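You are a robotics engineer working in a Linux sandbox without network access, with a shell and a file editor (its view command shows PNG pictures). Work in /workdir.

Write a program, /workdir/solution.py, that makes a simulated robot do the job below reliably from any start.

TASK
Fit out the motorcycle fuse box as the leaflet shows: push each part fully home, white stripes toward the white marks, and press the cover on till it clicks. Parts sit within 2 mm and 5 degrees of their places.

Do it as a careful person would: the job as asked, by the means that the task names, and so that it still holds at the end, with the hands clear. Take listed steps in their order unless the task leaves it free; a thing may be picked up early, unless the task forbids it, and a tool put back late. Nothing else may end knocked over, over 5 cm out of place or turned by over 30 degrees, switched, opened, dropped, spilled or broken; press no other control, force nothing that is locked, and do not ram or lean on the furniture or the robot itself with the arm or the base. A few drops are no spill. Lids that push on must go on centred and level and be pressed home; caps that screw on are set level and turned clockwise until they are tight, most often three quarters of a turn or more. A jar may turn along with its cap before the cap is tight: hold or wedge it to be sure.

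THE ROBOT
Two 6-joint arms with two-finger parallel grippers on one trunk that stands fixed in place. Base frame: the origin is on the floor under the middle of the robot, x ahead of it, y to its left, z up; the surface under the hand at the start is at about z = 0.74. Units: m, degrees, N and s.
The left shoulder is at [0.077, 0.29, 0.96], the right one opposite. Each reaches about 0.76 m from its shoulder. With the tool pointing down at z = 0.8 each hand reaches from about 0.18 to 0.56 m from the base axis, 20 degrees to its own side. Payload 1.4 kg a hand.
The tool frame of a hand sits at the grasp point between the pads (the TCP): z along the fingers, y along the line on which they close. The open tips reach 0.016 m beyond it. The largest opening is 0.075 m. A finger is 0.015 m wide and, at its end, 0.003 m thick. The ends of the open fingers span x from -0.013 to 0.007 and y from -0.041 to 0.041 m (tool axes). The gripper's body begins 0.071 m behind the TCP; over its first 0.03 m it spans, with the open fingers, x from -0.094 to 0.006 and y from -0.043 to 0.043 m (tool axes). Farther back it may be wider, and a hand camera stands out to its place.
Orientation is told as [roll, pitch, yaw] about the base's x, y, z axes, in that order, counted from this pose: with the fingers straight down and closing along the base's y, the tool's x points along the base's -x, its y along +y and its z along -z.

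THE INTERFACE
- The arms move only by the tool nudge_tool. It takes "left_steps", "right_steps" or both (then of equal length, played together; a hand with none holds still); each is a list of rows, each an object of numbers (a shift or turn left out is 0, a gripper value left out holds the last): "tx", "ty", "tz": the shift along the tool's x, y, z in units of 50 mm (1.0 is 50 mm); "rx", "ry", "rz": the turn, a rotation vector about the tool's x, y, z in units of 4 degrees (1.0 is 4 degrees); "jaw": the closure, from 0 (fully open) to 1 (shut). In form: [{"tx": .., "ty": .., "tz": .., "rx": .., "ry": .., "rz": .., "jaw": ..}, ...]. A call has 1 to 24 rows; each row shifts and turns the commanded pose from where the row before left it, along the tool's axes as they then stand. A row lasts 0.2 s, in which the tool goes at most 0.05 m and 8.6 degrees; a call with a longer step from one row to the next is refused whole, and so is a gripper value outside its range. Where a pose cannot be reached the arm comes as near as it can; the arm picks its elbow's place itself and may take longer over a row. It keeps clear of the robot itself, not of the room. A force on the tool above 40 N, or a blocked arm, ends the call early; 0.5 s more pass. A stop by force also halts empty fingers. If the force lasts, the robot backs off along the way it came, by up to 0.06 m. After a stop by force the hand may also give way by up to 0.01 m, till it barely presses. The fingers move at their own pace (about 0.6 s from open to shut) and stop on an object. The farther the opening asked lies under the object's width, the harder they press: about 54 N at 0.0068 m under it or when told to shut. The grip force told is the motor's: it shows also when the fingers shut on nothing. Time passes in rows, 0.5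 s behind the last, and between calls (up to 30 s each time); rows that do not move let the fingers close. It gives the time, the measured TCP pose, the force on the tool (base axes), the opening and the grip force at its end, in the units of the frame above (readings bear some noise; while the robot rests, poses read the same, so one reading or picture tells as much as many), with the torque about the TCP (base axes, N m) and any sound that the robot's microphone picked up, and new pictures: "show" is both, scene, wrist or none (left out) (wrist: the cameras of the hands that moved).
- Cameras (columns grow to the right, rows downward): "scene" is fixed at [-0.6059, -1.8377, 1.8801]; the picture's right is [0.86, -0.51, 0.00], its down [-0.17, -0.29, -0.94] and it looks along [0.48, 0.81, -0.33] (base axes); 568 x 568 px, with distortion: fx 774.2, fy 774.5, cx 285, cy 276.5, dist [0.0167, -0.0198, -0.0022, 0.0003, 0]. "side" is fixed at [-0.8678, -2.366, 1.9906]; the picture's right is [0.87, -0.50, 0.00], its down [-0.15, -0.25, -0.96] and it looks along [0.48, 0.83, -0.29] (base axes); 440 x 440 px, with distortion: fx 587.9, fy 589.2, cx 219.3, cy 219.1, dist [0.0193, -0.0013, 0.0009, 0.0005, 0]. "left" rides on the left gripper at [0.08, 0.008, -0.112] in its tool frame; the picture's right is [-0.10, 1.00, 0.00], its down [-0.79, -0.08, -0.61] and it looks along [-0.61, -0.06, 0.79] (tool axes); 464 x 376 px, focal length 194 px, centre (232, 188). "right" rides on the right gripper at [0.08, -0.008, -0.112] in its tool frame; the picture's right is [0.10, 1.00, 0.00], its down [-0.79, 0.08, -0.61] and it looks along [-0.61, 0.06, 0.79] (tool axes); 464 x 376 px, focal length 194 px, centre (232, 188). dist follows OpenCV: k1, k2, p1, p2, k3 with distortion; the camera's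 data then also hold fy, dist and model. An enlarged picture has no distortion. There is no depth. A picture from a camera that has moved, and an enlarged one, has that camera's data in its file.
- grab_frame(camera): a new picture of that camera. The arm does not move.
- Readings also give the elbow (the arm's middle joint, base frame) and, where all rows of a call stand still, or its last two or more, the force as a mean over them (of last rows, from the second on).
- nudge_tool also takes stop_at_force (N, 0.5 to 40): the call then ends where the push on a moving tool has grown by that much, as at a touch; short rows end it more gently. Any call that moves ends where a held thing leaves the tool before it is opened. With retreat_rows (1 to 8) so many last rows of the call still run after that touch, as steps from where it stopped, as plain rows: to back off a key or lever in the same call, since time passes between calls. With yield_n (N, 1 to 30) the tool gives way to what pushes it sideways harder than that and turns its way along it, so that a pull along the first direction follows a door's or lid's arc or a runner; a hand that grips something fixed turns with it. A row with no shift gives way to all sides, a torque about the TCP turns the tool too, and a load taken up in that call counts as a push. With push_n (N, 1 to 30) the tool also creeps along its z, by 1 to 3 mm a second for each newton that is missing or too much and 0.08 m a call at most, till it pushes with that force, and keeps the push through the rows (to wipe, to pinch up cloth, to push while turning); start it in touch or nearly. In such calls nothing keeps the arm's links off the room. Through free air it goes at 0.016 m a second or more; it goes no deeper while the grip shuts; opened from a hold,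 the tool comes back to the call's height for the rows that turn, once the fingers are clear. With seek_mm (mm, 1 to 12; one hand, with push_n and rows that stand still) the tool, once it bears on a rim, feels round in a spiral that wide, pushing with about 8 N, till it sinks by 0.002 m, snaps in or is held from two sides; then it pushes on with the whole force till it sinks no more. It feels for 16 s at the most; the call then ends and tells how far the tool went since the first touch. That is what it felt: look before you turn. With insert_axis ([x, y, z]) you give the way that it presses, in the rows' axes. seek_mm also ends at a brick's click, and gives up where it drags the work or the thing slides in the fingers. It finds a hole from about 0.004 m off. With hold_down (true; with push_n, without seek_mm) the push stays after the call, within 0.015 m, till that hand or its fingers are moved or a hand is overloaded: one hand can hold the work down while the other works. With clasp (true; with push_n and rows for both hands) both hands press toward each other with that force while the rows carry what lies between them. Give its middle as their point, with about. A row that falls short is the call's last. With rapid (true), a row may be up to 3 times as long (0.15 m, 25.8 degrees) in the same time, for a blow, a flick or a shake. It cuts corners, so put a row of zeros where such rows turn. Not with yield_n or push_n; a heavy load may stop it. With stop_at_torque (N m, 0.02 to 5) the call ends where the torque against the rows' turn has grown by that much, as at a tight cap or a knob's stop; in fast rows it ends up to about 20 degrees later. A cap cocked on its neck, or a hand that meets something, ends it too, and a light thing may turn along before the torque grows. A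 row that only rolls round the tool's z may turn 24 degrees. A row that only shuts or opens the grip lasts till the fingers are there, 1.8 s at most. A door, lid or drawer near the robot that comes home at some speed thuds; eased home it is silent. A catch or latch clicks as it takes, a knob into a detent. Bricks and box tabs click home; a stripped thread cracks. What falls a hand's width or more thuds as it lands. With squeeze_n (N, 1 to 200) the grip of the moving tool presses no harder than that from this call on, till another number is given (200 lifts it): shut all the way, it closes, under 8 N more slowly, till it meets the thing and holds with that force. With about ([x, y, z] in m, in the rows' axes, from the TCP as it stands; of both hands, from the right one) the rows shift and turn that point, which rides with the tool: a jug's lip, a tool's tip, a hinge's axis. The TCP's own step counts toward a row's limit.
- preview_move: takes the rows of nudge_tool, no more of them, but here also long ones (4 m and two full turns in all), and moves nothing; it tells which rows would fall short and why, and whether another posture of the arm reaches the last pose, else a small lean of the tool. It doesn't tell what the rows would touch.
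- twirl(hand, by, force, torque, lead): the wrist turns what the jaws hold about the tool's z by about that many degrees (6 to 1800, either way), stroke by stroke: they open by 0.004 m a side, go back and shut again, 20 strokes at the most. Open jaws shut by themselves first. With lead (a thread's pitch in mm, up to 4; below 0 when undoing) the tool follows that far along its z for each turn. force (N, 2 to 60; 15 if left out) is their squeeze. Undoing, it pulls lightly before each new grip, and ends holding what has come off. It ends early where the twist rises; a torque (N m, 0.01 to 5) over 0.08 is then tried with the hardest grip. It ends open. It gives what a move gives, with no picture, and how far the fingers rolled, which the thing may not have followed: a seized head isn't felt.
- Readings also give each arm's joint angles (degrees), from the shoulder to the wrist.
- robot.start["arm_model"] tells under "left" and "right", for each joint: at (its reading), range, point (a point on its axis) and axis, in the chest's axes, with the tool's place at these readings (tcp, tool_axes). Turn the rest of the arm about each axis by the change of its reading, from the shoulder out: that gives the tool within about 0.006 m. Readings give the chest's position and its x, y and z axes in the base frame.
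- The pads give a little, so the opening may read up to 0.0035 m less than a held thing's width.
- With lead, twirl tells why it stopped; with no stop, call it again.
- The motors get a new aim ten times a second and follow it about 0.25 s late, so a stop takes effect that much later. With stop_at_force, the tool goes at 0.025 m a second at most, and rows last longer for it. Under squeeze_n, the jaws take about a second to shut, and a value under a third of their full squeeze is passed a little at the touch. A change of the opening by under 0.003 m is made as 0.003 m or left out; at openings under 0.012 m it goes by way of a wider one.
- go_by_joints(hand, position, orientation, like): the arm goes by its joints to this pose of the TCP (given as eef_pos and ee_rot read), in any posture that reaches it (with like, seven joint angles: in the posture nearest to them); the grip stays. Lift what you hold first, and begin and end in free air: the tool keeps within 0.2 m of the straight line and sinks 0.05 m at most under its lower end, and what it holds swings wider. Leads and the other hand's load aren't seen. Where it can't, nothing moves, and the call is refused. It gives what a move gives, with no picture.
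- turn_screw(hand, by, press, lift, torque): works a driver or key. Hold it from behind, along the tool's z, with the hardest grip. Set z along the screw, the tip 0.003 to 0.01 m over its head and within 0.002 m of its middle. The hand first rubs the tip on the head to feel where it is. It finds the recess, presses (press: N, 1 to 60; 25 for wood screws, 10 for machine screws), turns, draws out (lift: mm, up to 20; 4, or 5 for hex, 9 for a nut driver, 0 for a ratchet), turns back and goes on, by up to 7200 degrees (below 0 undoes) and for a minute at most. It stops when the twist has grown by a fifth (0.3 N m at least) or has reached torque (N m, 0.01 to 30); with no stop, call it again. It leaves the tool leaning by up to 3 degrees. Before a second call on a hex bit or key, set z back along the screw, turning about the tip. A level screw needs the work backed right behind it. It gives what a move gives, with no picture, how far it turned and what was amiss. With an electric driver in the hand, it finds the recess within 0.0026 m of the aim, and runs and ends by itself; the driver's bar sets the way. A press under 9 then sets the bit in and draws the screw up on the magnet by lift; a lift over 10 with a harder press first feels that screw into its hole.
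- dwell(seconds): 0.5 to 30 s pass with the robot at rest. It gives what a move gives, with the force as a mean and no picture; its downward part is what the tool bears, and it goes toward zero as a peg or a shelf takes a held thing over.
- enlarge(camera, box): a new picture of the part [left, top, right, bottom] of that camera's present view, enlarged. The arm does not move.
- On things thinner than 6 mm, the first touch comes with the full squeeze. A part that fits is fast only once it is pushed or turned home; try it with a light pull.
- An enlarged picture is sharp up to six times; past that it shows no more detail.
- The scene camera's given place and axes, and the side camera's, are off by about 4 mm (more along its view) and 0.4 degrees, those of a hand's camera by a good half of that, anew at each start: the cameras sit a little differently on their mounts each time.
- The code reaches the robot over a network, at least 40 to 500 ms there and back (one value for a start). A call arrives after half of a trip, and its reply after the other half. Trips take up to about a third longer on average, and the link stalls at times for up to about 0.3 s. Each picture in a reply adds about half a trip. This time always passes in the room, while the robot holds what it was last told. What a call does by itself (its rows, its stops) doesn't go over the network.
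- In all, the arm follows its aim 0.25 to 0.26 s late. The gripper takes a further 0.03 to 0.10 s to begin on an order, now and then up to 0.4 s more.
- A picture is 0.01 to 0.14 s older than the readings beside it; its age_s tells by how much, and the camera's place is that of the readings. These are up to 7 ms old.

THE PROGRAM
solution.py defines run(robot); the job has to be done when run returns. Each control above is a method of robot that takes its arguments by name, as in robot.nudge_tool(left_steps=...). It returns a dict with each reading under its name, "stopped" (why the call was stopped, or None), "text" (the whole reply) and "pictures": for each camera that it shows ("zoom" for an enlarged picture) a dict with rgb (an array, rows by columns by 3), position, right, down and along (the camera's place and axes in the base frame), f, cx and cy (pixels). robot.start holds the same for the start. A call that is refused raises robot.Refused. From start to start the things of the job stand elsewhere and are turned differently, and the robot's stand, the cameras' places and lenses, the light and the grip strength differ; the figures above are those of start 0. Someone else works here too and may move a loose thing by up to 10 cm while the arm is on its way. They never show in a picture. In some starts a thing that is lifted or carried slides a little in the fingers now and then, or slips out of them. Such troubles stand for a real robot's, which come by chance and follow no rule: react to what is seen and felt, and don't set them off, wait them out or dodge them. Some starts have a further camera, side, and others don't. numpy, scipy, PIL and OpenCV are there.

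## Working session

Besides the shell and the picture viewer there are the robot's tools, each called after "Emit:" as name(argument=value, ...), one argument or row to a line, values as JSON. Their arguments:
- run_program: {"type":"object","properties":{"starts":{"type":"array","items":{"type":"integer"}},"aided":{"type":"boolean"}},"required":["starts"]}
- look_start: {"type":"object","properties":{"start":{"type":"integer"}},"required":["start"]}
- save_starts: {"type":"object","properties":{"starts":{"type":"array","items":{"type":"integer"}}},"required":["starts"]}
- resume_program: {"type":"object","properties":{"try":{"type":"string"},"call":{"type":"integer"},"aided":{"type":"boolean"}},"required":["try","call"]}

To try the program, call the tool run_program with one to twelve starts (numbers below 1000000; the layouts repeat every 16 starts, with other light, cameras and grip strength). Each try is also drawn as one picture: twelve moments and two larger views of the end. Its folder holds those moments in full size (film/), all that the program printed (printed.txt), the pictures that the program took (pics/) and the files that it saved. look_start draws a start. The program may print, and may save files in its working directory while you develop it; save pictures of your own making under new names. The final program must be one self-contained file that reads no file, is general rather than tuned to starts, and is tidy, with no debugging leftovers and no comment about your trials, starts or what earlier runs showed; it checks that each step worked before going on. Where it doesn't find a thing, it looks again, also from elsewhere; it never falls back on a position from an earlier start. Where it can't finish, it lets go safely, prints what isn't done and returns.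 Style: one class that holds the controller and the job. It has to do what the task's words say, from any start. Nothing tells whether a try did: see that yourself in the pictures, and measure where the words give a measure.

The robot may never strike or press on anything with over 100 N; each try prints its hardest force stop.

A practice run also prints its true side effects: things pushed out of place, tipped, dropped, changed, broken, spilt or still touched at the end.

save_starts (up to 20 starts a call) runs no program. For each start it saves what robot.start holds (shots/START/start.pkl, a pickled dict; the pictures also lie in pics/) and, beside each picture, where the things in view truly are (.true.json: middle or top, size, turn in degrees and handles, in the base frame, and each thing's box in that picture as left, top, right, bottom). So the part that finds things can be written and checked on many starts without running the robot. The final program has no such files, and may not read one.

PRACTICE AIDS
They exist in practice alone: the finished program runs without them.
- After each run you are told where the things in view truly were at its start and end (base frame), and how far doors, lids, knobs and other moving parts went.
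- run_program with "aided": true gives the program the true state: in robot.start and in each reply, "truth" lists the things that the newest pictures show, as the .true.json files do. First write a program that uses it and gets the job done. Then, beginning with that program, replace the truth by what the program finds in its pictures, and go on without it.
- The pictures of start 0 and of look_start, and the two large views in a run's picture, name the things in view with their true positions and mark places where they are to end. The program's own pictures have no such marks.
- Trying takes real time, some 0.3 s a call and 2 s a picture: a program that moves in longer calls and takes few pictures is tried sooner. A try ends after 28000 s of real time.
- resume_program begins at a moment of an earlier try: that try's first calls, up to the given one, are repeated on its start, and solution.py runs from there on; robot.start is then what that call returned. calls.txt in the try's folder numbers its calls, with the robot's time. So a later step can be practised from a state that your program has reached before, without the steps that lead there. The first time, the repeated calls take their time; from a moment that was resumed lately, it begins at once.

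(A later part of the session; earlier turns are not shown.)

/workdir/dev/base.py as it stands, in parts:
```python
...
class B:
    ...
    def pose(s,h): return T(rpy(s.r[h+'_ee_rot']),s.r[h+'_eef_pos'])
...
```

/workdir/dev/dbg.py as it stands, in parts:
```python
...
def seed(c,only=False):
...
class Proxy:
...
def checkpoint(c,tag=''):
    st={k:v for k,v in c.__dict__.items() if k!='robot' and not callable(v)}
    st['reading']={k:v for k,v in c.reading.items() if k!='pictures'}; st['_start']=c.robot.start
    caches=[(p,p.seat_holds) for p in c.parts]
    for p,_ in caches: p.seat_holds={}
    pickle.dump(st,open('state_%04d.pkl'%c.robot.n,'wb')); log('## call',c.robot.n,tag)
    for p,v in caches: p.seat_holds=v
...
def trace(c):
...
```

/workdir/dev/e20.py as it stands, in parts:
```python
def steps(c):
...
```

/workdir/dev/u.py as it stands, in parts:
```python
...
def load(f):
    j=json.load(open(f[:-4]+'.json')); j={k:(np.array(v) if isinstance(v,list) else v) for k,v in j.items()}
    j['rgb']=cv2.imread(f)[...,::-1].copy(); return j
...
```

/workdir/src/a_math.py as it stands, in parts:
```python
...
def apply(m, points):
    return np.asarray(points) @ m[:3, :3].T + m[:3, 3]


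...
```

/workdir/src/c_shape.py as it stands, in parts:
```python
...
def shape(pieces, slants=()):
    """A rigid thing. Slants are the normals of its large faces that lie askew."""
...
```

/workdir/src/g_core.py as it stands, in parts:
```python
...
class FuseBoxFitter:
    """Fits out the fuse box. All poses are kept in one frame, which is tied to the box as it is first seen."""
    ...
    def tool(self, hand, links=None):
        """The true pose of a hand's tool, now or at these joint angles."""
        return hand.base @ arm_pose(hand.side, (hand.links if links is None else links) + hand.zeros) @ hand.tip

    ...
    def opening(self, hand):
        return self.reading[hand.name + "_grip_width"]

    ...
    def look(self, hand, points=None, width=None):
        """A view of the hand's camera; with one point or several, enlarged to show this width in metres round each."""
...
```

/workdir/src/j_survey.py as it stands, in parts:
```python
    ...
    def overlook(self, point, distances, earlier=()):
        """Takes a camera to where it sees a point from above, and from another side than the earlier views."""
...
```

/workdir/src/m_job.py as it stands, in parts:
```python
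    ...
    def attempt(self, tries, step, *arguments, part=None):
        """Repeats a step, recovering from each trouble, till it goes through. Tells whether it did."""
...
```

```bash
cd /workdir; cat src/d_model.py src/e_edge.py src/e_paint.py
```

```text
# ---------------------------------------------------------------- the things of the job, in mm
#
# The box's frame lies on the table, with the fuse strip along y and the white marks toward -x.
# A part's frame lies in the middle of its underside and has the box's axes when the part sits home.

TABLE = 0.74
SOCKET_TOP = 34
ON_BOX = TABLE + SOCKET_TOP * MM
STRIP_X = -42
KEYED = ("module", "relay", "flasher")
FUSE_COLOURS = ("red", "green", "blue", "orange", "yellow", "purple")

# The colour steps, inside minus outside, that the outline of each paint may make. Others may step any way.
CONTRAST = {paint: np.array(steps, np.float32).reshape(-1, 3).T for paint, steps in {
    "light": (0.33, 0.33, 0.33), "slot": (-0.33, -0.33, -0.33), "black": (-0.33, -0.33, -0.33),
    "white": (0.4, 0.3, 0.25), "brown": [(0.6, -1.1, 0.1), (1, -0.7, -0.2)], "red": (0.7, -0.5, -0.3),
    "green": (-0.6, 0.7, -0.2), "blue": (-0.55, -0.1, 0.65), "orange": (0.65, -0.1, -0.6),
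    "yellow": (0.4, 0.35, -0.75), "purple": (0.25, -0.75, 0.5), "slate": (-0.7, -0.3, 0.4),
    "clear": [(-1.3, 0, 1.4), (0.3, 0.33, 0.37)], "paper": [(-1, 0, 1.2), (0.4, 0.4, 0.4)]}.items()}

# Blades as (x, y, whether the blade's width runs along x).
BLADES = {"module": [(2, y, True) for y in (17, 9, 1, -16)],
          "diode": [(0, y, True) for y in (5, -5)],
          "relay": [(8, 0, False), (-7, 0, True), (0, 8.5, True), (0, -8.5, True)],
          "flasher": [(6, 0, False), (-5, 0, True)],
          "fuse": [(x, 0, True) for x in (4.6, -4.6)]}

# The leaflet's order: name, kind, paint, and the middle of the socket.
LEAFLET = [("ignition module", "module", "blue", 62, 40), ("diode", "diode", "brown", 62, -50),
           ("start relay", "relay", "black", 10, 75), ("lights relay", "relay", "black", 10, 25),
           ("fan relay", "relay", "black", 10, -25), ("flasher", "flasher", "can", 10, -75),
           *((colour + " fuse", "fuse", colour, STRIP_X, 65 - 26 * i) for i, colour in enumerate(FUSE_COLOURS)),
           ("cover", "cover", "clear", STRIP_X, 0)]


def blades(kind, width, length):
    sections = ((0, width, 0.8), (1.5 - length, width, 0.8), (-length, width - 1.6, 0.3))
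    return [piece([(x + a * (wide if along else thick), y + b * (thick if along else wide), z)
                   for z, wide, thick in sections for a in (-0.5, 0.5) for b in (-0.5, 0.5)], "metal")
            for x, y, along in BLADES[kind]]


def stripe(face, top):
    return block((face - 0.4, face + 4), (-8, 8), (top - 8, top + 0.4), "white")


def part_shape(kind, paint):
    if kind == "module":
        return shape([block((-12, 12), (-27, 27), (0, 42), paint, 2), stripe(-12, 42), *blades(kind, 6.3, 10)])
    if kind == "diode":
        return shape([block((-6.5, 6.5), (-10, 10), (0, 17), paint, 1), *blades(kind, 6.3, 8)])
    if kind == "relay":
        return shape([block((-14, 14), (-14, 14), (0, 26), paint, 1.5), stripe(-14, 26), *blades(kind, 6.3, 10)])
    if kind == "flasher":
        return shape([drum([(15, 5), (15, 32.5), (13.5, 34)], paint), stripe(-14.8, 34),
                      drum([(15.1, 0), (15.1, 5)], "black"), *blades(kind, 6.3, 10.2)])
    if kind == "fuse":
        return shape([block((-9.15, 9.15), (-2.3, 2.3), (0, 10.9), paint, 0.4),
                      block((-9.55, 9.55), (-2.7, 2.7), (10.4, 12.4), paint, 0.4), *blades(kind, 5.2, 6.8)])
    if kind == "cover":
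        return shape([block((-17.5, 17.5), (-79.5, 79.5), (-8, 16), paint)])
    length, width = {"fuse holder": (160, 130), "relay holder": (140, 170)}[kind]
    return shape([block(around(0, length), around(0, width), (0, 16), paint)])


def leaflet_shape():
    """The board, with the middle of its lower edge at the origin, and its stand."""
    return shape([piece([(x + behind, y, z) for x, z in ((0, 2), (134, 265)) for y in (-210, 210) for behind in (0, 3)], "paper"),
                  piece([(x, y, z) for x, z in ((8, 0), (134, 250), (193, 0)) for y in (-170, 170)])], [(-0.89, 0, 0.45)])


def box_shape():
    level = (SOCKET_TOP, SOCKET_TOP)
    sizes = {"module": (26.3, 56.3), "diode": (16.3, 22.3), "relay": (30.3, 30.3), "flasher": (32.3, 32.3),
             "cover": (28.3, 152.3)}
    pieces = [block((-79.7, 83.7), (-99.8, 99.8), (2.8, 22.1), "black", 2.9),
              block((-86.3, 92.6), (-124.7, 124.7), (0, 2.8), "metal"),
              block(around(STRIP_X, 36), (-80, 80), (22, 26)),
              block((43, 58), (-140, -100), (0, 20)), block((52, 80), (-151, -128), (0, 20)),
              block((75, 150), (-154, -137), (0, 20)), block((147, 181), (-164, -132), (0, 22)),
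              *(block(around(x, 11), around(y, 11), (0, 7)) for x in (-78, 84) for y in (-115, 115))]
    for _, kind, _, x, y in LEAFLET:
        if kind in sizes:
            xs, ys = around(x, sizes[kind][0]), around(y, sizes[kind][1])
            pieces += [block(xs, ys, level, "light"), block(xs, ys, (22, SOCKET_TOP - 0.05))]
        wide, thick = (7.2, 2.6) if kind == "fuse" else (8.3, 2.8)
        pieces += [block(around(x + dx, wide if along else thick), around(y + dy, thick if along else wide),
                         level, "slot") for dx, dy, along in BLADES.get(kind, ())]
    return shape(pieces)


TRUNK = shape([block((-300, 150), (-420, 420), (700, 950))]), pose()
BENCH = shape([block((100, 1300), (-900, 900), (-100, -1))]), pose(None, TABLE * EZ)
LOW_AIR = shape([block((100, 1300), (-900, 900), (-100, 25))]), pose(None, TABLE * EZ)

# The back right corner of the bench, from the box. Tall things stand there, so the hands stay out of it.
CLUTTER = shape([piece([(x, y, z) for x, y in ((200, -304), (228, -460), (290, -560), (430, -560), (430, -262))
                        for z in (0, 230)])], [(-0.18, 0.98, 0), (-0.98, -0.18, 0)])


@functools.lru_cache(maxsize=None)
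def hand_shape(side, opening):
    """A gripper in its tool frame, at an opening in mm. Its first two solids are the fingertips."""
    inner = opening / 2
    sections = [[(6.9, 0, 14.8), (-3.9, 0, 14.8), (7, 2.8, 15.8), (-2.9, 2.8, 15.8), (-16.6, 0, 0),
                 (7, 0, -13.5), (7.5, 7.8, -13.5), (-25, 0, -13.5), (-22, 4, -13.5)],
                [(7, 0, -13), (7.5, 7.8, -13), (-27, 0, -13), (-27, 7.8, -13),
                 (7, 0, -31.4), (7.5, 15, -31.4), (-42.5, 0, -31.4), (-42.5, 15, -31.4)],
                [(7, 0, -31), (7.5, 15, -31), (-42.5, 0, -31), (-42.5, 15, -31),
                 (7, 0, -58), (7.5, 25, -58), (-90, 0, -58), (-90, 25, -58)]]
    fingers = [piece([(x, way * (inner + y), z) for x, y, z in section], None if k else "black")
               for k, section in enumerate(sections) for way in (1, -1)]
    wide = max(43, inner + 26)
    camera = apply(pose(turn(-38 * DEG * EY), (87, 8 * side, -121.5)), block(*[(-12, 12)] * 3).points / MM)
    body = [block((-95, 8), (-wide, wide), (-85, -56)), block((-74, -14), (-30, 30), (-200, -85), bevel=14),
            piece(camera), block((-20, 80), (-14, 14), (-135, -112))]
    return shape(fingers + body, [(-0.79, 0, 0.62), (0.62, 0, 0.79), (-0.5, 0, 0.87),
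                                  (0, 0.98, 0.17), (0, -0.98, 0.17)])

# ---------------------------------------------------------------- fitting shapes to pictures

CLOSING_IN = (8, 6, 4, 3, 2, 2)     # how many pixels away edges are sought, round by round
FEW_EDGES = 25                      # a shape with no more outline points than this is as good as hidden
# The rolls about its axis, in degrees, that leave a part's body as it was, and the evidence needed to tell them.
ROLLS = {"relay": ((90, 180, 270), 10), "module": ((180,), 10), "flasher": (range(-72, 73, 8), 4)}


def project(view, points):
    """Pixel places (array indices) and depths of points given in the frame of view.camera."""
    local = (points - view.camera[:3, 3]) @ view.camera[:3, :3]
    depth = np.maximum(local[..., 2], 1e-3)
    return local[..., :2] / depth[..., None] * view.f + view.centre - 0.5, local[..., 2]


def sight(view, pixels):
    """Directions of the rays through pixels."""
    flat = (np.asarray(pixels, float) + 0.5 - view.centre) / view.f
    return unit(np.concatenate([flat, np.ones_like(flat[..., :1])], -1) @ view.camera[:3, :3].T)


def inside(view, pixels, margin=2):
    height, width = view.rgb.shape[:2]
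    return ((pixels >= margin) & (pixels <= np.array([width, height]) - 1 - margin)).all(axis=-1)


def sample(image, pixels):
    pixels = pixels.astype(np.float32)
    return cv2.remap(image, pixels[..., 0], pixels[..., 1], cv2.INTER_LINEAR, borderMode=cv2.BORDER_REPLICATE)


def outline(body, place, view, spacing):
    """Points along the visible outlines of a shape's painted pieces, with their outward normals."""
    eye = apply(inverse(place), view.camera[:3, 3])
    all_pixels, all_depths = project(view, apply(place, body.points))
    starts, ends, owners, first = [], [], [], 0
    for index, part in enumerate(body.pieces):
        own = slice(first, first + len(part.points))
        first = own.stop
        if part.paint and all_depths[own].min() > 0.015:
            hull = own.start + cv2.convexHull(all_pixels[own].astype(np.float32), returnPoints=False)[:, 0]
            starts.append(hull)
            ends.append(np.r_[hull[1:], hull[0]])
            owners.append(np.full(len(hull), index))
    if not starts:
        return None
    starts, ends, owners = map(np.concatenate, (starts, ends, owners))
    along = all_pixels[ends] - all_pixels[starts]
    lengths = np.linalg.norm(along, axis=1)
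    counts = np.minimum(np.ceil((lengths - 1.5) / spacing), 80).clip(0).astype(int)
    side = np.repeat(np.arange(len(counts)), counts)
    share = ((np.arange(len(side)) - np.repeat(np.cumsum(counts) - counts, counts) + 0.5) / counts[side])[:, None]
    local = body.points[starts[side]] * (1 - share) + body.points[ends[side]] * share
    normals = unit(along[side][:, ::-1] * [1, -1])
    owners, weights = owners[side], np.minimum(lengths[side] / counts[side] / spacing, 1.0)
    pixels, depths = project(view, apply(place, local))
    keep = inside(view, pixels)
    if not keep.any():
        return None
    local, normals, owners, weights, pixels, depths = (
        a[keep] for a in (local, normals, owners, weights, pixels, depths))
    paints = np.array([p.paint or "" for p in body.pieces])[owners]
    # An outline shows only where the ray just outside it is free and meets no like-painted piece behind.
    ranges = np.linalg.norm(local - eye, axis=1)[:, None]

    def beside(step):
        return view.camera[:3, 3] + sight(view, pixels + step * normals) * ranges

    enter, leave = ray_spans(body, eye, apply(inverse(place), beside(1)))
    alike = paints[:, None] == np.array([p.paint or "" for p in body.solids])
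    keep = ~((enter < leave) & (leave > 0) & (alike | (enter < 1 - 0.8 * MM / ranges))).any(axis=1)
    for step in (-3, 3):
        keep &= ~hidden_by(view.blockers, view.camera[:3, 3], beside(step))
    if not keep.any():
        return None
    return Record(local=local[keep], pixels=pixels[keep], normals=normals[keep], weights=weights[keep],
                  paints=paints[keep], owners=owners[keep])


def edge_strength(paints, step, level):
    """How well colour steps (inside minus outside) suit the outlines of pieces with these paints."""
    strength = np.zeros(step.shape[:-1], np.float32)
    for paint in set(paints):
        own = paints == paint
        contrast = CONTRAST.get(paint)
        if contrast is None:
            grey = step[own].mean(axis=-1)
            strength[own] = np.sqrt(grey ** 2 + 3 * ((step[own] - grey[..., None]) ** 2).sum(axis=-1))
        else:
            strength[own] = (step[own] @ contrast).max(axis=-1)
    return strength / (level + 25)


def find_edges(view, line, reach):
    """For each outline point, the offset in pixels to the best edge along its normal, and its strength."""
    offsets = np.arange(-reach - 2, reach + 3)
    tangents = line.normals[:, ::-1] * [1, -1]
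    track = line.pixels[:, None] + offsets[:, None] * line.normals[:, None]
    colours = sum(sample(view.rgb, track + t * tangents[:, None]) for t in (-1.2, 0, 1.2)) / 3
    step = colours[:, :-2] - colours[:, 2:]
    strength = edge_strength(line.paints, step, colours.mean(axis=(1, 2))[:, None])
    middle = strength[:, 1:-1]
    peak = (middle >= strength[:, :-2]) & (middle > strength[:, 2:]) & (middle > 0)
    merit = np.where(peak, np.sqrt(middle.clip(0, 0.3)) * np.exp(-0.5 * (offsets[2:-2] / (0.8 * reach)) ** 2), 0)
    rows, best = np.arange(len(merit)), merit.argmax(axis=1)
    left, top, right = (strength[rows, best + k] for k in range(3))
    fine = 0.5 * (left - right) / np.minimum(left - 2 * top + right, -1e-6)
    return offsets[2:-2][best] + fine.clip(-0.5, 0.5), np.where(merit[rows, best] > 0, top, 0)


def pixel_slopes(view, line, place):
    """How far each outline point moves along its normal, in pixels, for a twist of the shape."""
    points = apply(place, line.local)
    local = (points - view.camera[:3, 3]) @ view.camera[:3, :3]
    push = np.c_[line.normals, -(line.normals * local[:, :2]).sum(axis=1) / local[:, 2]] * view.f / local[:, 2:]
    push = push @ view.camera[:3, :3].T
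    return np.c_[push, np.cross(points - place[:3, 3], push)]


def belief(shift, tilt, axes=None):
    """Information matrix of a pose known to within these spreads (mm, degrees) along the given axes."""
    spreads = np.r_[np.ones(3) * shift * MM, np.ones(3) * tilt * DEG]
    axes = np.kron(np.eye(2), np.eye(3) if axes is None else axes[:3, :3])
    return axes @ np.diag(spreads ** -2.0) @ axes.T


def fit_edges(body, place, views, prior, expected=None, reaches=(6, 4, 3, 2), spacing=5):
    """Refines a pose so that the shape's outlines lie on edges. Gives the pose, its information and support."""
    expected = place if expected is None else expected
    result = Record(pose=place, info=prior, support=0.0, count=0.0, by_paint={})
    for reach in reaches:
        slopes, offsets, strengths, weights, paints = [], [], [], [], []
        for view in views:
            line = outline(body, place, view, spacing)
            if line is not None:
                offset, strength = find_edges(view, line, reach)
                slopes.append(pixel_slopes(view, line, place))
                offsets.append(offset)
                strengths.append(strength)
                weights.append(line.weights)
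                paints.append(line.paints)
        if not slopes:
            return result
        slopes, offsets, strengths, weights, paints = map(
            np.concatenate, (slopes, offsets, strengths, weights, paints))
        clear = (strengths.clip(0, 0.12) / 0.12) ** 2
        pull, twist = twist_to(place, expected), np.zeros(6)
        for scale in np.geomspace(0.7 * reach, max(0.6, 0.25 * reach), 5):
            trust = weights * clear / (1 + ((offsets - slopes @ twist) / scale) ** 2) ** 2
            info = prior + (slopes.T * trust) @ slopes
            twist = np.linalg.solve(info, slopes.T @ (trust * offsets) + prior @ pull)
        place = nudged(place, twist)
        hits = weights * np.sqrt(clear) * np.exp(-0.5 * (offsets - slopes @ twist) ** 2)
        result = Record(pose=place, info=info, support=hits.sum() / weights.sum(), count=weights.sum(),
                        by_paint={p: (hits[paints == p].sum(), weights[paints == p].sum()) for p in set(paints)})
    return result


def evidence(fit):
    """Outline that a fit explains counts for it, and outline that it does not find against it."""
    return sum((hits - 0.45 * count) * (0.3 if paint == "can" else 1) for paint, (hits, count) in fit.by_paint.items())


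def edge_maps(view, paint, shrink):
    """Strength of this paint's outline at each pixel of the shrunk picture, for eight outward directions."""
    if (paint, shrink) not in view.cache:
        small = cv2.resize(view.rgb, None, fx=1 / shrink, fy=1 / shrink, interpolation=cv2.INTER_AREA)
        small = cv2.GaussianBlur(small, (0, 0), 0.6)
        level = cv2.blur(small.mean(axis=2), (7, 7))
        dx, dy = (cv2.Sobel(small, -1, a, 1 - a, scale=0.25) for a in (1, 0))
        maps = np.array([edge_strength(np.array([paint]), -(np.cos(a) * dx + np.sin(a) * dy)[None], level)[0]
                         for a in np.arange(12) * np.pi / 6])
        across = np.abs(np.roll(maps, 3, axis=0))
        maps = ((maps - 0.6 * across).clip(0, 0.2) / 0.2).astype(np.float32)
        view.cache[paint, shrink] = np.array([cv2.GaussianBlur(m, (0, 0), 0.8) for m in maps])
    return view.cache[paint, shrink]


def slide_search(body, place, view, radius, shrink):
    """Slides a shape across the line of sight by up to radius pixels. Gives the best score and pose."""
    line = outline(body, place, view, 2.5 * shrink)
    if line is None:
        return 0.0, place
    span = int(np.ceil(radius / shrink))
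    cells = np.round((line.pixels + 0.5) / shrink - 0.5).astype(int)
    ways = np.round(np.arctan2(line.normals[:, 1], line.normals[:, 0]) * 6 / np.pi).astype(int) % 12
    total = np.zeros((2 * span + 1, 2 * span + 1), np.float32)
    for paint in set(line.paints):
        if (paint, shrink, span) not in view.cache:
            view.cache[paint, shrink, span] = np.pad(edge_maps(view, paint, shrink),
                                                     ((0, 0), (span, span + 1), (span, span + 1)))
        maps = view.cache[paint, shrink, span]
        for i in np.flatnonzero(line.paints == paint):
            u, v = cells[i]
            total += line.weights[i] * maps[ways[i], v:v + 2 * span + 1, u:u + 2 * span + 1]
    steps = np.arange(-span, span + 1)
    total *= 1 - 0.1 * (steps[:, None] ** 2 + steps ** 2) / span ** 2
    v, u = np.unravel_index(total.argmax(), total.shape)
    pivot = apply(place, line.local).mean(axis=0)
    pixel = project(view, pivot)[0]
    before, after = sight(view, pixel), sight(view, pixel + shrink * np.array([u - span, v - span]))
    shift = (after - before) * np.linalg.norm(pivot - view.camera[:3, 3])
    return total[v, u] / (line.weights.sum() + 5), shifted(place, shift)


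def convincing(part, fit):
    return fit.count > FEW_EDGES and fit.support > (0.45 if part.kind in ("flasher", "cover") else 0.55)


def best_roll(part, fit, view, prior):
    """Refits a part whose body looks the same when rolled, where its stripe and blades show that it is rolled."""
    rolls, margin = ROLLS.get(part.kind, ((), 0))
    fits = [fit_edges(part.shape, fit.pose @ pose(turn(roll * DEG * EZ)), [view], prior, None, CLOSING_IN[1:], 4)
            for roll in rolls]
    return max([fit] + [rolled for rolled in fits if evidence(rolled) > evidence(fit) + margin], key=evidence)


# ---------------------------------------------------------------- telling paints apart

GREY = np.array([0.917, 0.974, 1.12])
# Each paint's colour as a multiple of the table's.
COLOURS = {"table": (1, 1, 1), "grey": GREY, "red": (1.21, 0.43, 0.45), "green": (0.51, 1.17, 0.79),
           "blue": (0.45, 0.78, 1.5), "orange": (1.47, 1.05, 0.65), "yellow": (1.55, 1.46, 0.69),
           "purple": (0.93, 0.62, 1.37), "brown": (0.78, 0.61, 0.56)}
# The paints without colour differ by their brightness, as a multiple of the table's.
GREYS = {"black": (0, 0.68), "slate": (0.58, 0.98), "clear": (0.8, 1.3), "can": (0, 9)}


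def tones(ratios):
    """Two measures of hue and a weak one of brightness."""
    logs = np.log(ratios)
    return np.stack([logs[..., 0] - logs[..., 1], logs[..., 2] - logs[..., 1], 0.25 * logs.mean(axis=-1)], axis=-1)


def swatches():
    """The tones that each paint may take in shade and under glare, and the paint of each."""
    shades = {"table": (0.35, 0.5, 0.7, 1, 1.3), "grey": np.geomspace(0.15, 2.2, 10)}
    found = [(paint, np.array(colour) * shade + GREY * glare) for paint, colour in COLOURS.items()
             for shade in shades.get(paint, (0.6, 0.8, 1.1))
             for glare in ((0,) if paint in shades else (0, 0.15) if paint == "brown" else (0, 0.15, 0.4, 0.8))]
    return tones(np.array([colour for _, colour in found])).astype(np.float32), np.array([paint for paint, _ in found])


SWATCH_TONES, SWATCH_PAINTS = swatches()


def painted(view, paint):
    """Which pixels of the picture, halved in size, show this paint."""
    if "paints" not in view.cache:
        small = cv2.GaussianBlur(cv2.resize(view.rgb, None, fx=0.5, fy=0.5, interpolation=cv2.INTER_AREA), (0, 0), 0.5)
        ratios = (small + 6) / (view.table + 6)
        bare = np.linalg.norm(tones(ratios)[..., :2], axis=-1) < 0.06
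        if bare.mean() > 0.05:
            ratios = ratios / np.median(ratios[bare], axis=0)
        nearness = 2 * tones(ratios) @ SWATCH_TONES.T - (SWATCH_TONES ** 2).sum(axis=1)
        view.cache["paints"] = SWATCH_PAINTS[nearness.argmax(axis=-1)], ratios.mean(axis=-1)
    paints, brightness = view.cache["paints"]
    if paint in GREYS:
        return (paints == "grey") & (brightness > GREYS[paint][0]) & (brightness < GREYS[paint][1])
    return paints == paint


def silhouettes(view, things):
    """Which pixels of the picture, halved in size, are covered by these (shape, pose) pairs."""
    mask = np.zeros(np.array(view.rgb.shape[:2]) // 2, np.uint8)
    for body, place in things:
        for solid in body.solids:
            pixels, depths = project(view, apply(place, solid.points))
            if depths.min() > 0.01:
                cv2.fillConvexPoly(mask, cv2.convexHull(np.round(pixels / 2).clip(-9999, 9999).astype(np.int32)), 1)
    return mask > 0


def shows_paint(view, thing, place):
    """Whether a thing at this pose would cover pixels of its own paint."""
    painted_solids = Record(solids=[solid for solid in thing.shape.solids if solid.paint == thing.paint])
    mask = silhouettes(view, [(painted_solids, place)]) & ~silhouettes(view, view.hands)
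    return painted(view, "grey" if thing.paint in GREYS else thing.paint)[mask].sum() > 0.4 * mask.sum()


def at_height(view, pixels, height):
    """Where the rays through pixels come down to a height."""
    rays, eye = sight(view, pixels), view.camera[:3, 3]
    return eye + rays * ((height - eye[2]) / np.minimum(rays[..., 2:], -0.05))
```

```bash
cd /workdir; cat src/m_job.py; cat src/g_core.py
```

```text
    # ------------------------------------------------------------ getting out of trouble

    def withdraw(self, hand):
        """Takes a hand out of close quarters, upward or back along its fingers."""
        tool, things = self.tool(hand), self.obstacles(hand)

        def gap(place):
            load = room(hand.load.shape, place @ hand.grasp, things).min() if hand.load else 1.0
            return min(self.clearance(hand, place, things), load)

        if gap(tool) < 15 * MM:
            ways = [RISE * unit(way) for way in (EZ, -tool[:3, 2], EZ - tool[:3, 2])]
            ways = [way for way in ways if self.spare(hand, shifted(tool, way)) > -5 * DEG] or ways
            way = max(ways, key=lambda way: sum(gap(shifted(tool, share * way)) for share in (0.15, 0.3, 0.6, 1)))
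            self.line(hand, shifted(tool, way))

    def free(self, hand):
        """Takes a hand out of trouble. It lets go of what it should not hold, and of what is caught."""
        width = self.opening(hand)
        if hand.load and self.still_holds(hand):
            try:
                return self.withdraw(hand)
            except Trouble as trouble:
                if "force" not in str(trouble) and "blocked" not in str(trouble):
                    return
        if hand.load or (width > MM and self.reading[hand.name + "_finger_force"] > 5):
            self.let_go(hand, width + 8 * MM)
        self.withdraw(hand)

    def recover(self, part=None):
        """Frees the hands, and forgets what is in doubt about the part that was being worked on."""
        for hand in sorted(self.hands, key=lambda hand: hand.load is not None):
            self.shunned.append((hand, hand.links))
            with contextlib.suppress(Trouble):
                self.command(hand, [], still=2)
                self.free(hand)
        if part and not (part.home or part.presses or self.holder_of(part)):
            self.forget(part)

    def attempt(self, tries, step, *arguments, part=None):
        """Repeats a step, recovering from each trouble, till it goes through. Tells whether it did."""
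        self.shunned = []
        for _ in range(tries):
            try:
                step(*arguments)
                return True
            except (Trouble, np.linalg.LinAlgError) as trouble:
                print(f"{part.name if part else step.__name__}: {str(trouble)[:70]}")
                self.recover(part)
        return False

    def put_aside(self, hand):
        """Lays down the held part wherever that can be done: flat, or else tilted as it is."""
        if not hand.load:
            return
        part, hold = hand.load, inverse(hand.grasp)
        things = self.things(part, *self.hands) + self.furniture
        for up in sorted(resting_axes(part), key=lambda up: up @ hold[:3, 2]) + [self.place_of(part)[2, :3], EZ]:
            places, costs = self.free_places(part, up)
            places[:, 2, 3] += 2 * MM
            costs = costs + self.strain(hand, places @ hold)
            ways = [(*self.access(hand, places[k] @ hold, hand.width, things), k) for k in np.argsort(costs)[:20]]
            cost, opening, k = min(ways, key=lambda way: way[0] + costs[way[2]], default=(np.inf, None, None))
            if np.isfinite(cost):
                self.lay_down(hand, places[k], opening)
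                return self.forget(part)
        raise Trouble("there is no place to lay the part")

    def set_down(self, hand):
        """Lowers the held part straight down till it bears on something, and lets go."""
        part = hand.load
        if part:
            self.lower(hand, self.tool(hand)[2, 3] + TABLE - apply(self.place_of(part), part.shape.corners)[:, 2].min())
            self.let_go(hand, hand.width + 8 * MM)
            self.forget(part)
            self.lift(hand)

    def empty_hands(self):
        """Lays down whatever a hand still holds: on a free spot, or else just where it is."""
        for hand in self.hands:
            if hand.load and not self.attempt(4, self.put_aside, hand):
                self.attempt(3, self.set_down, hand)

    # ------------------------------------------------------------ the job

    def learn_hand(self, hand):
        """Measures the errors of one arm and its camera."""
        self.park(self.other(hand))
        self.find_fingers(hand)
        self.find_box(hand)
        self.calibrate(hand)
        if self.leaflet.pose is None:
            self.find_leaflet(hand)
            self.furniture.append((CLUTTER, self.box.pose))

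    def find(self, part):
        """Makes sure where a loose part lies now, and what lies round it."""
        near = part.last_seen if part.pose is None else np.r_[apply(part.pose, part.middle)[:2], TABLE]
        self.survey(self.box.pose[:3, 3] - 0.15 * EX if near is None else near, part)
        if part.pose is None and part.last_seen is not None:
            self.search_box(part)
        if part.pose is None:
            raise Trouble("it was not found")
        part.seat_holds = {}

    def plan_move(self, part, found):
        firsts = self.first_picks(part, part.pose, found)
        if not firsts or firsts[0].cost > 2:
            firsts += self.first_picks(part, part.pose, self.table_holds(part, askew=True))
        return self.best_move(part, firsts, found)

    def move(self, part, plan):
        """Takes a part to a better place on the table: by this plan, or under a fingertip if its hold is poor."""
        poor = not plan or (part.kind in KEYED and plan.pick.cost > 2.5 + 0.4 * part.moves)
        slide = poor and not self.over_box(part.pose[:3, 3]) and self.best_drag(part)
        if not (plan or slide):
            raise Trouble("it is out of reach")
        part.moves += 1
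        if slide:
            return self.drag(part, slide)
        hand = plan.pick.hand
        self.pick_up(part, plan.pick)
        if not plan.pick.hold.askew:
            self.check_grasp(hand)
        if plan.place is None:
            return self.put_aside(hand)
        self.lay_down(hand, plan.place, plan.opening)
        if plan.pick.hold.askew or part.kind == "flasher":
            self.forget(part)

    def shut_in(self, part):
        """Whether a part lies where no hand gets hold of it once the box is filled."""
        if part.pose is None or part.pose[0, 3] < self.box.pose[0, 3]:
            return False
        self.furniture.append((shape([block((-52, 75), (-92, 92), (0, 76))]), self.box.pose))
        firsts = self.first_picks(part, part.pose, self.table_holds(part), 1)
        self.furniture.pop()
        return not firsts

    def bring_out(self, part):
        """Brings a part from behind the box while that is still empty."""
        for _ in range(4):
            if self.holder_of(part):
                self.put_aside(self.holder_of(part))
            self.find(part)
            if not self.shut_in(part):
                return
            self.move(part, self.plan_move(part, self.table_holds(part)))

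    def fetch(self, part):
        """Takes a loose part into a hand, or first to where it can be taken better."""
        self.find(part)
        found = self.table_holds(part)
        pick = self.best_pick(part, part.pose, found)
        plan = None if pick and pick.cost < 4 + 2 * part.moves else self.plan_move(part, found)
        miss = twist_to(self.nearest_seat(part), part.pose)
        if not pick and np.linalg.norm(miss[:2]) < 3 * MM and np.linalg.norm(miss[3:]) < 6 * DEG:
            part.presses = 3
        elif not pick or (plan and plan.cost < pick.cost):
            self.move(part, plan)
        else:
            part.handings = part.misses = 0
            self.pick_up(part, pick)

    def carry_on(self, hand):
        """Takes a held part a step further: into its socket, into the other hand, or back to the table."""
        part = hand.load
        if not self.check_grasp(hand):
            self.park(hand)
            if not self.check_grasp(hand):
                return self.put_aside(hand)
        hold = hold_at(part, inverse(hand.grasp), hand.width)
        way = self.seating(hand, part, hold)
        if way.cost > 2 + 2 * part.handings and part.handings < 4:
            way = self.onward(hand, part, hold)
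        if not np.isfinite(way.cost) or part.misses == 3:
            self.shunned += [(hand, self.links_for(hand, self.box.pose @ seat @ hold.pose)) for seat in seats_of(part)]
            self.put_aside(hand)
        elif way.take:
            part.handings += 1
            self.hand_over(hand, way)
        else:
            self.insert(hand, way)

    def fit(self, part):
        """Gets a part home from wherever it is."""
        part.seat_holds = {}
        for _ in range(12):
            if self.holder_of(part):
                self.carry_on(self.holder_of(part))
            elif part.presses:
                self.press(part)
            elif part.home:
                return
            else:
                self.fetch(part)
        raise Trouble("it does not go home")

    def fit_all(self):
        """Fits the parts in the leaflet's order, tries any left over again, and puts the cover over a full set of fuses."""
        self.attempt(3, self.survey, self.box.pose[:3, 3] - 0.15 * EX)
        for part in sorted(filter(self.shut_in, self.parts), key=lambda part: part.pose[0, 3]):
            self.attempt(5, self.bring_out, part, part=part)
            self.empty_hands()
        *plugs, cover = self.parts
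        for part, tries in [(part, 10) for part in plugs] + [(part, 4) for part in plugs] + [(cover, 12)]:
            if part is not cover or all(fuse.home for fuse in plugs if fuse.kind == "fuse"):
                self.attempt(tries, self.fit, part, part=part)
            self.empty_hands()

    def do_job(self):
        if all(self.attempt(3, self.learn_hand, hand) for hand in self.hands):
            self.fit_all()
        for hand in self.hands:
            self.attempt(3, self.park, hand)
        missing = [part.name for part in self.parts if not part.home]
        print("Not done: " + ", ".join(missing) if missing else "All parts are home and the cover is on.")


def run(robot):
    FuseBoxFitter(robot).do_job()


# ---------------------------------------------------------------- the controller

class Trouble(Exception):
    """A step did not work out."""


class FuseBoxFitter:
    """Fits out the fuse box. All poses are kept in one frame, which is tied to the box as it is first seen."""

    def __init__(self, robot):
        self.robot = robot
        self.reading = dict(robot.start)
        self.heard = []
        self.shunned = []
        self.glances = []
        self.hands = [self.new_hand(name, side) for name, side in SIDES.items()]
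        self.box = Record(shape=box_shape(), pose=None)
        self.parts = [new_part(*line) for line in LEAFLET]
        self.holders = [new_part(kind, kind, "slate") for kind in ("relay holder", "fuse holder")]
        self.leaflet = Record(shape=leaflet_shape(), pose=None)
        self.furniture = [TRUNK, BENCH]

    def new_hand(self, name, side):
        aim = read_pose(self.reading, name)
        joints = arm_joints(side, aim)
        mount = inverse(aim) @ camera_pose(self.reading["pictures"][name])
        return Record(name=name, side=side, aim=aim, motors=joints, links=joints, wound=np.zeros(6),
                      errors=np.zeros(18),
                      base=pose(), zeros=np.zeros(6), tip=pose(), sightings=[],
                      mount=mount, eye=mount, table=None, load=None, grasp=None, width=0.0)

    def other(self, hand):
        return self.hands[hand is self.hands[0]]

    # ------------------------------------------------------------ where the hands truly are

    def note(self, hand, read):
        """Follows the motors by a pose that was read, and the links through their play."""
        motors = arm_joints(hand.side, read)
        if np.isfinite(motors).all():
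            hand.motors, hand.links = motors, np.clip(hand.links, motors - PLAY, motors + PLAY)

    def call(self, control, **arguments):
        """Calls a control of the robot, and takes in the sounds and readings of its reply."""
        try:
            reply = getattr(self.robot, control)(**arguments)
        except self.robot.Refused as refusal:
            raise Trouble(str(refusal)) from refusal
        self.heard += [line for line in reply["text"].splitlines() if line.startswith("heard")]
        if "left_eef_pos" in reply:
            self.reading = reply
            for hand in self.hands:
                self.note(hand, read_pose(reply, hand.name))
        return reply

    def tool(self, hand, links=None):
        """The true pose of a hand's tool, now or at these joint angles."""
        return hand.base @ arm_pose(hand.side, (hand.links if links is None else links) + hand.zeros) @ hand.tip

    def links_for(self, hand, poses):
        return arm_joints(hand.side, inverse(hand.base) @ poses @ inverse(hand.tip)) - hand.zeros

    def spare(self, hand, poses):
        """How far the joints stay from their limits at these poses; negative out of reach."""
        links = self.links_for(hand, poses)
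        return np.nan_to_num(np.minimum(links - LIMITS[0], LIMITS[1] - links).min(axis=-1), nan=-1.0)

    def opening(self, hand):
        return self.reading[hand.name + "_grip_width"]

    def force(self, hand):
        return np.array(self.reading.get(hand.name + "_mean force", self.reading[hand.name + "_contact_force"]))

    def learn_arm(self, hand, seen):
        """Fits the arm's joint and base errors to all its sightings of the box, this one included."""
        tool = self.tool(hand)
        lever = np.eye(6)
        lever[:3, 3:] = np.cross(np.eye(3), tool[:3, 3] - seen.pose[:3, 3]).T
        spread = lever @ np.linalg.inv(seen.info) @ lever.T + np.linalg.inv(belief(0.5, 0.12))
        hand.sightings.append((hand.links, self.box.pose @ inverse(seen.pose) @ tool, np.linalg.inv(spread)))
        prior, origin = np.diag(ARM_DOUBTS ** -2.0), pose(None, shoulder(hand.side))
        for step in range(4):
            normal, pull = prior.copy(), -prior @ hand.errors
            for links, true, weight in hand.sightings[:12] + hand.sightings[12:][-40:]:
                tool, points, axes = arm_chain(hand.side, links + hand.zeros)
                axes = np.vstack([np.eye(3), axes])
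                points = np.vstack([[shoulder(hand.side)] * 3, points])
                slopes = np.c_[np.eye(6, 3), np.c_[np.cross(axes, tool[:3, 3] - points), axes].T,
                               np.kron(np.eye(2), tool[:3, :3])]
                miss = twist_to(hand.base @ tool @ hand.tip, true)
                weight = weight / (1 + (step > 1) * miss @ weight @ miss / 30)
                normal += slopes.T @ weight @ slopes
                pull += slopes.T @ weight @ miss
            hand.errors = hand.errors + np.linalg.solve(normal, pull)
            hand.base = nudged(origin, hand.errors[:6]) @ inverse(origin)
            hand.zeros, hand.tip = hand.errors[6:12], nudged(pose(), hand.errors[12:])

    # ------------------------------------------------------------ moving

    def command(self, hand, aims, jaw=None, still=3, **options):
        """Plays commanded poses of a hand, then some still rows. Tells whether a touch ended them."""
        moving, aims = bool(aims), aims + (aims[-1:] or [hand.aim]) * still
        for first in range(0, len(aims), 24):
            path = [hand.aim] + aims[first:first + 24]
            rows = [rows_between(a, b) for a, b in zip(path, path[1:])]
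            if jaw is not None:
                rows[0]["jaw"] = jaw
            reply = self.call("nudge_tool", **{hand.name + "_steps": rows}, **options)
            hand.aim = path[-1]
            for change in np.nan_to_num(np.diff(arm_joints(hand.side, np.array(path)), axis=0)):
                hand.wound = np.clip(hand.wound + change, -SLACK, SLACK)
            if reply["stopped"] or "out of reach" in reply["text"]:
                hand.aim = read_pose(reply, hand.name)
                if "as was asked" in (reply["stopped"] or ""):
                    return True
                hand.wound = np.zeros(6)
                if moving or reply["stopped"]:
                    raise Trouble(reply["stopped"] or "the arm fell short")
        return False

    def mend_aim(self, hand, doubt=0.0):
        """A stop leaves the commanded pose uncertain. In free air it lies just beyond the motors, within this doubt."""
        aim = arm_pose(hand.side, hand.motors + hand.wound)
        distance, angle = apart(hand.aim, aim)
        if distance + 0.3 * angle > doubt:
            hand.aim = aim

    def aimed_joints(self, hand):
        joints = arm_joints(hand.side, hand.aim)
        return joints if np.isfinite(joints).all() else hand.motors

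    def aims_along(self, hand, path, step=0.04):
        """Commanded poses that take the links along a path of joint angles, with friction and play taken up."""
        joints, wound = [self.aimed_joints(hand)], hand.wound
        for change in np.diff([hand.links, *path], axis=0):
            change = change + (np.sign(change) * SLACK - wound) * np.minimum(np.abs(change) / (0.3 * DEG), 0.8)
            wound = np.clip(wound + change, -SLACK, SLACK)
            joints.append(np.clip(joints[-1] + change, *STOPS))
        aims = []
        for start, end in zip(joints, joints[1:]):
            ends = [arm_pose(hand.side, start + share * (end - start)) for share in np.linspace(0, 1, 5)]
            distance, angle = 4 * np.max([apart(a, b) for a, b in zip(ends, ends[1:])], axis=0)
            count = int(max(distance / step, angle / (8 * DEG), np.abs(end - start).max() / (10 * DEG))) + 1
            aims += [arm_pose(hand.side, start + (end - start) * (k + 1) / count) for k in range(count)]
        return aims

    def allowed(self, hand, path):
        """Whether the robot would follow a path of joint angles without stopping short of itself."""
        aims = [hand.aim] + self.aims_along(hand, path)
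        aims = [aims[k] for k in np.unique(np.linspace(0, len(aims) - 1, 25).round().astype(int))]
        try:
            reply = self.robot.preview_move(**{hand.name + "_steps": list(map(rows_between, aims, aims[1:]))})
        except self.robot.Refused:
            return True
        return "fall short" not in reply["text"]

    def line(self, hand, goal, step=0.01, **options):
        """Moves the tool straight to a pose."""
        start = self.tool(hand)
        twist = twist_to(start, goal)
        count = int(max(np.linalg.norm(twist[:3]) / step, np.linalg.norm(twist[3:]) / (5 * DEG))) + 1
        poses = np.array([nudged(start, twist * (k + 1) / count) for k in range(count)])
        if self.spare(hand, poses[-1]) < -6 * DEG or not np.isfinite(self.links_for(hand, poses)).all():
            raise Trouble("out of reach")
        return self.command(hand, self.aims_along(hand, self.links_for(hand, poses)), **options)

    def slopes(self, hand):
        """How the tool's place moves with each joint."""
        tool, points, axes = arm_chain(hand.side, hand.links + hand.zeros)
        return np.cross(axes, tool[:3, 3] - points).T

    def settle(self, hand, goal, within=1.0, tries=5):
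        """Corrects the tool's place till the motors tell that it is within these mm, along the base's axes."""
        weights, shares = 1 / (np.ones(3) * within), np.array([1, 0.5, 0, 1, 0, 0])
        weights = weights / weights.max()
        for _ in range(tries):
            miss = twist_to(self.tool(hand), goal)
            if (np.abs(miss[:3]) <= np.array(within) * MM).all() and np.linalg.norm(miss[3:]) < 1.3 * DEG:
                return
            if self.force(hand)[2] > 12:
                return
            if np.linalg.norm(miss[3:]) > 1.3 * DEG or np.linalg.norm(miss[:3]) > 4 * MM:
                self.line(hand, goal)
                continue
            slopes = self.slopes(hand) * weights[:, None] * shares
            change = 0.9 * shares * np.linalg.solve(slopes.T @ slopes + 0.002 * np.eye(6), slopes.T @ (miss[:3] * weights))
            self.command(hand, self.aims_along(hand, [hand.links + change]))

    def bear(self, hand, force):
        """Makes a tool that stands on something push straight down with about this force."""
        change = GIVE * (((self.force(hand) - force * EZ) * (0.6, 0.6, 1)) @ self.slopes(hand))
        joints, count = self.aimed_joints(hand), 3 + int(np.abs(change).max() / (3 * DEG))
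        self.command(hand, [arm_pose(hand.side, np.clip(joints + change * (k + 1) / count, *STOPS))
                            for k in range(count)])

    def grip(self, hand, opening, **options):
        self.command(hand, [], jaw_for(opening), still=2, **options)

    # ------------------------------------------------------------ looking

    def gripper(self, hand, opening=None):
        return hand_shape(hand.side, round(2000 * (self.opening(hand) if opening is None else opening)) / 2)

    def holder_of(self, part):
        return next((hand for hand in self.hands if hand.load is part), None)

    def place_of(self, part):
        hand = self.holder_of(part)
        return self.tool(hand) @ hand.grasp if hand else part.pose

    def things(self, *without):
        """Shapes and poses of the box, the parts and the hands, without these."""
        things = [(thing.shape, self.place_of(thing)) for thing in [self.box, self.leaflet] + self.holders + self.parts
                  if not any(thing is other for other in without)]
        things += [(self.gripper(hand), self.tool(hand)) for hand in self.hands
                   if not any(hand is other for other in without)]
        return [(body, place) for body, place in things if place is not None]

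    def look(self, hand, points=None, width=None):
        """A view of the hand's camera; with one point or several, enlarged to show this width in metres round each."""
        whole = self.robot.start["pictures"][hand.name]
        size = np.array(whole["rgb"].shape[1::-1], float)
        corner, span = np.zeros(2), size
        if points is not None:
            local = apply(inverse(self.tool(hand) @ hand.eye), np.atleast_2d(points))
            depths = np.maximum(local[:, 2:], 0.03)
            pixels = local[:, :2] / depths * whole["f"] + (whole["cx"], whole["cy"])
            halves = width / 2 * whole["f"] * np.linalg.norm(local, axis=1)[:, None] / depths ** 2 * size / size[0]
            low, high = (pixels - halves).min(axis=0), (pixels + halves).max(axis=0)
            span = size * np.clip(((high - low) / size).max(), 1 / 6, 1)
            corner = np.clip((low + high - span) / 2, 0, size - span)
        picture = self.call("enlarge", camera=hand.name, box=[*map(float, corner), *map(float, corner + span)])
        picture = picture["pictures"]["zoom"]
        self.note(hand, camera_pose(picture) @ inverse(hand.mount))
        return Record(rgb=picture["rgb"].astype(np.float32), f=picture["f"], read=camera_pose(picture),
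                      centre=np.array([picture["cx"], picture["cy"]]), camera=self.tool(hand) @ hand.eye,
                      table=hand.table, blockers=[], cache={},
                      hands=[(self.gripper(own), self.tool(own)) for own in self.hands])

    def find_fingers(self, hand):
        """Learns where the camera truly sits on the hand, from the open fingertips."""
        fits = []
        for y in (0.2, 0.05, 0.3):
            self.travel(hand, pose(turn(-25 * DEG * EY) @ FINGERS_DOWN, (0.36, y * hand.side, 1.0)), 0.075)
            view = self.look(hand, self.tool(hand)[:3, 3], 0.12)
            view.camera = hand.mount = inverse(read_pose(self.reading, hand.name)) @ view.read
            fingers = shape(self.gripper(hand).solids[:6])
            found = [slide_search(fingers, pose(None, hand.mount[:3, 2] * depth * MM), view, 36, 2)
                     for depth in range(-12, 13, 3)]
            fits += [fit_edges(fingers, place, [view], belief(4, 0.25), pose(), (5, 3, 2, 2), 4)
                     for _, place in sorted(found, key=lambda f: -f[0])[:3]]
            fit = max(fits, key=evidence)
            if fit.support > 0.8:
                break
        if fit.support > 0.55:
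            hand.eye = inverse(fit.pose) @ hand.mount

    def sight_box(self, hand, view, doubt=0.0):
        """Fits the box in a view, searching this far in metres first, and learns from it. Gives the fit or None."""
        view.blockers = self.things(self.box)
        starts = [self.box.pose]
        if doubt:
            reach = doubt * view.f / np.linalg.norm(self.box.pose[:3, 3] - view.camera[:3, 3])
            found = [slide_search(self.box.shape, nudged(self.box.pose, np.r_[view.camera[:3, 2] * depth, 0, 0, yaw]),
                                  view, reach, 3)
                     for depth in np.array([-0.5, 0, 0.5]) * doubt for yaw in np.array([-2, 0, 2]) * doubt]
            starts = [place for _, place in sorted(found, key=lambda f: -f[0])[:3]]
        prior = belief(2 + 500 * doubt, 0.5 + 200 * doubt)
        fit = max((fit_edges(self.box.shape, start, [view], prior, reaches=(8, 6, 4, 3, 2, 2)) for start in starts),
                  key=lambda f: f.support)
        if fit.support < 0.62 or fit.count < 60:
            return None
        self.learn_arm(hand, fit)
        return fit
```

```bash
cd /workdir; cat > dev/e26.py <<'E'
def run(robot):
    c=FuseBoxFitter(Proxy(robot)); trace(c); steps(c)
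    for h in c.hands: c.attempt(3,c.learn_hand,h)
    seed(c); f=c.parts[5]; true=f.pose.copy(); f.pose=None
    point=apply(true,f.middle); views=[]; out=[]
    checkpoint(c)
    for k in range(7):
        hand=c.overlook(point,(0.19,0.24),views)
        v=c.look(hand,point,2*f.shape.radius+0.07); views.append(v)
        out.append(dict(rgb=v.rgb.astype(np.uint8),f=v.f,centre=v.centre,camera=v.camera,table=v.table,hands=[(h.side,c.opening(h),c.tool(h)) for h in c.hands]))
    views=[]
    for k,d in enumerate([(0,0,0),(0.08,0,0),(0,0.1,0),(-0.08,0.05,0),(0.05,-0.1,0)]):
        hand=c.overlook(point+d,(0.27,0.33),views)
        v=c.look(hand,point+d,0.38); views.append(v)
        out.append(dict(rgb=v.rgb.astype(np.uint8),f=v.f,centre=v.centre,camera=v.camera,table=v.table,hands=[(h.side,c.opening(h),c.tool(h)) for h in c.hands]))
    pickle.dump((true,out),open('views.pkl','wb'))
E
./mk dev/dbg.py dev/e20.py dev/e26.py; python - <<'E'
import pickle
L=pickle.load(open('/workdir/dev/out/layouts.pkl','rb'))
import numpy as np
for k in range(16):
    t=[t for t in L[k] if 'flasher' in t['name']]
    H=[t for t in L[k] if 'holder' in t['name']]; f=[t for t in H if 'fuse' in t['name']]
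    b=np.array(f[0]['centre'])+[0.017,-0.28,0] if f else np.array(H[0]['centre'])+[0.007,0.28,0]
    print(k,[(np.round(np.array(u['centre'])-[b[0],b[1],0],3),round(u['tilt'])) for u in t], b.round(3))
E
```

```text
0 [(array([-0.033,  0.444,  0.755]), 90)] [ 0.552 -0.12   0.748]
1 [(array([-0.232,  0.131,  0.755]), 90)] [0.552 0.03  0.748]
2 [(array([-0.244,  0.21 ,  0.755]), 90)] [ 0.602 -0.07   0.748]
3 [(array([-0.245,  0.355,  0.755]), 90)] [ 0.602 -0.12   0.748]
4 [(array([0.104, 0.221, 0.755]), 90)] [ 0.602 -0.07   0.748]
5 [(array([-0.056,  0.425,  0.755]), 90)] [ 0.552 -0.17   0.748]
6 [(array([0.143, 0.14 , 0.755]), 90)] [ 0.552 -0.07   0.748]
7 [(array([-0.25 ,  0.331,  0.755]), 90)] [ 0.552 -0.07   0.748]
8 [(array([-0.199,  0.25 ,  0.755]), 90)] [ 0.552 -0.07   0.748]
9 [(array([0.131, 0.39 , 0.755]), 90)] [ 0.552 -0.07   0.748]
10 [(array([-0.199,  0.114,  0.755]), 90)] [ 0.552 -0.17   0.748]
11 [(array([-0.04 ,  0.42 ,  0.755]), 90)] [ 0.552 -0.02   0.748]
12 [(array([-0.063,  0.121,  0.758]), 90)] [ 0.552 -0.07   0.748]
13 [(array([0.033, 0.18 , 0.755]), 90)] [0.552 0.03  0.748]
14 [(array([-0.225,  0.23 ,  0.755]), 90)] [0.552 0.03  0.748]
15 [(array([-0.241,  0.164,  0.755]), 90)] [ 0.602 -0.02   0.748]
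```

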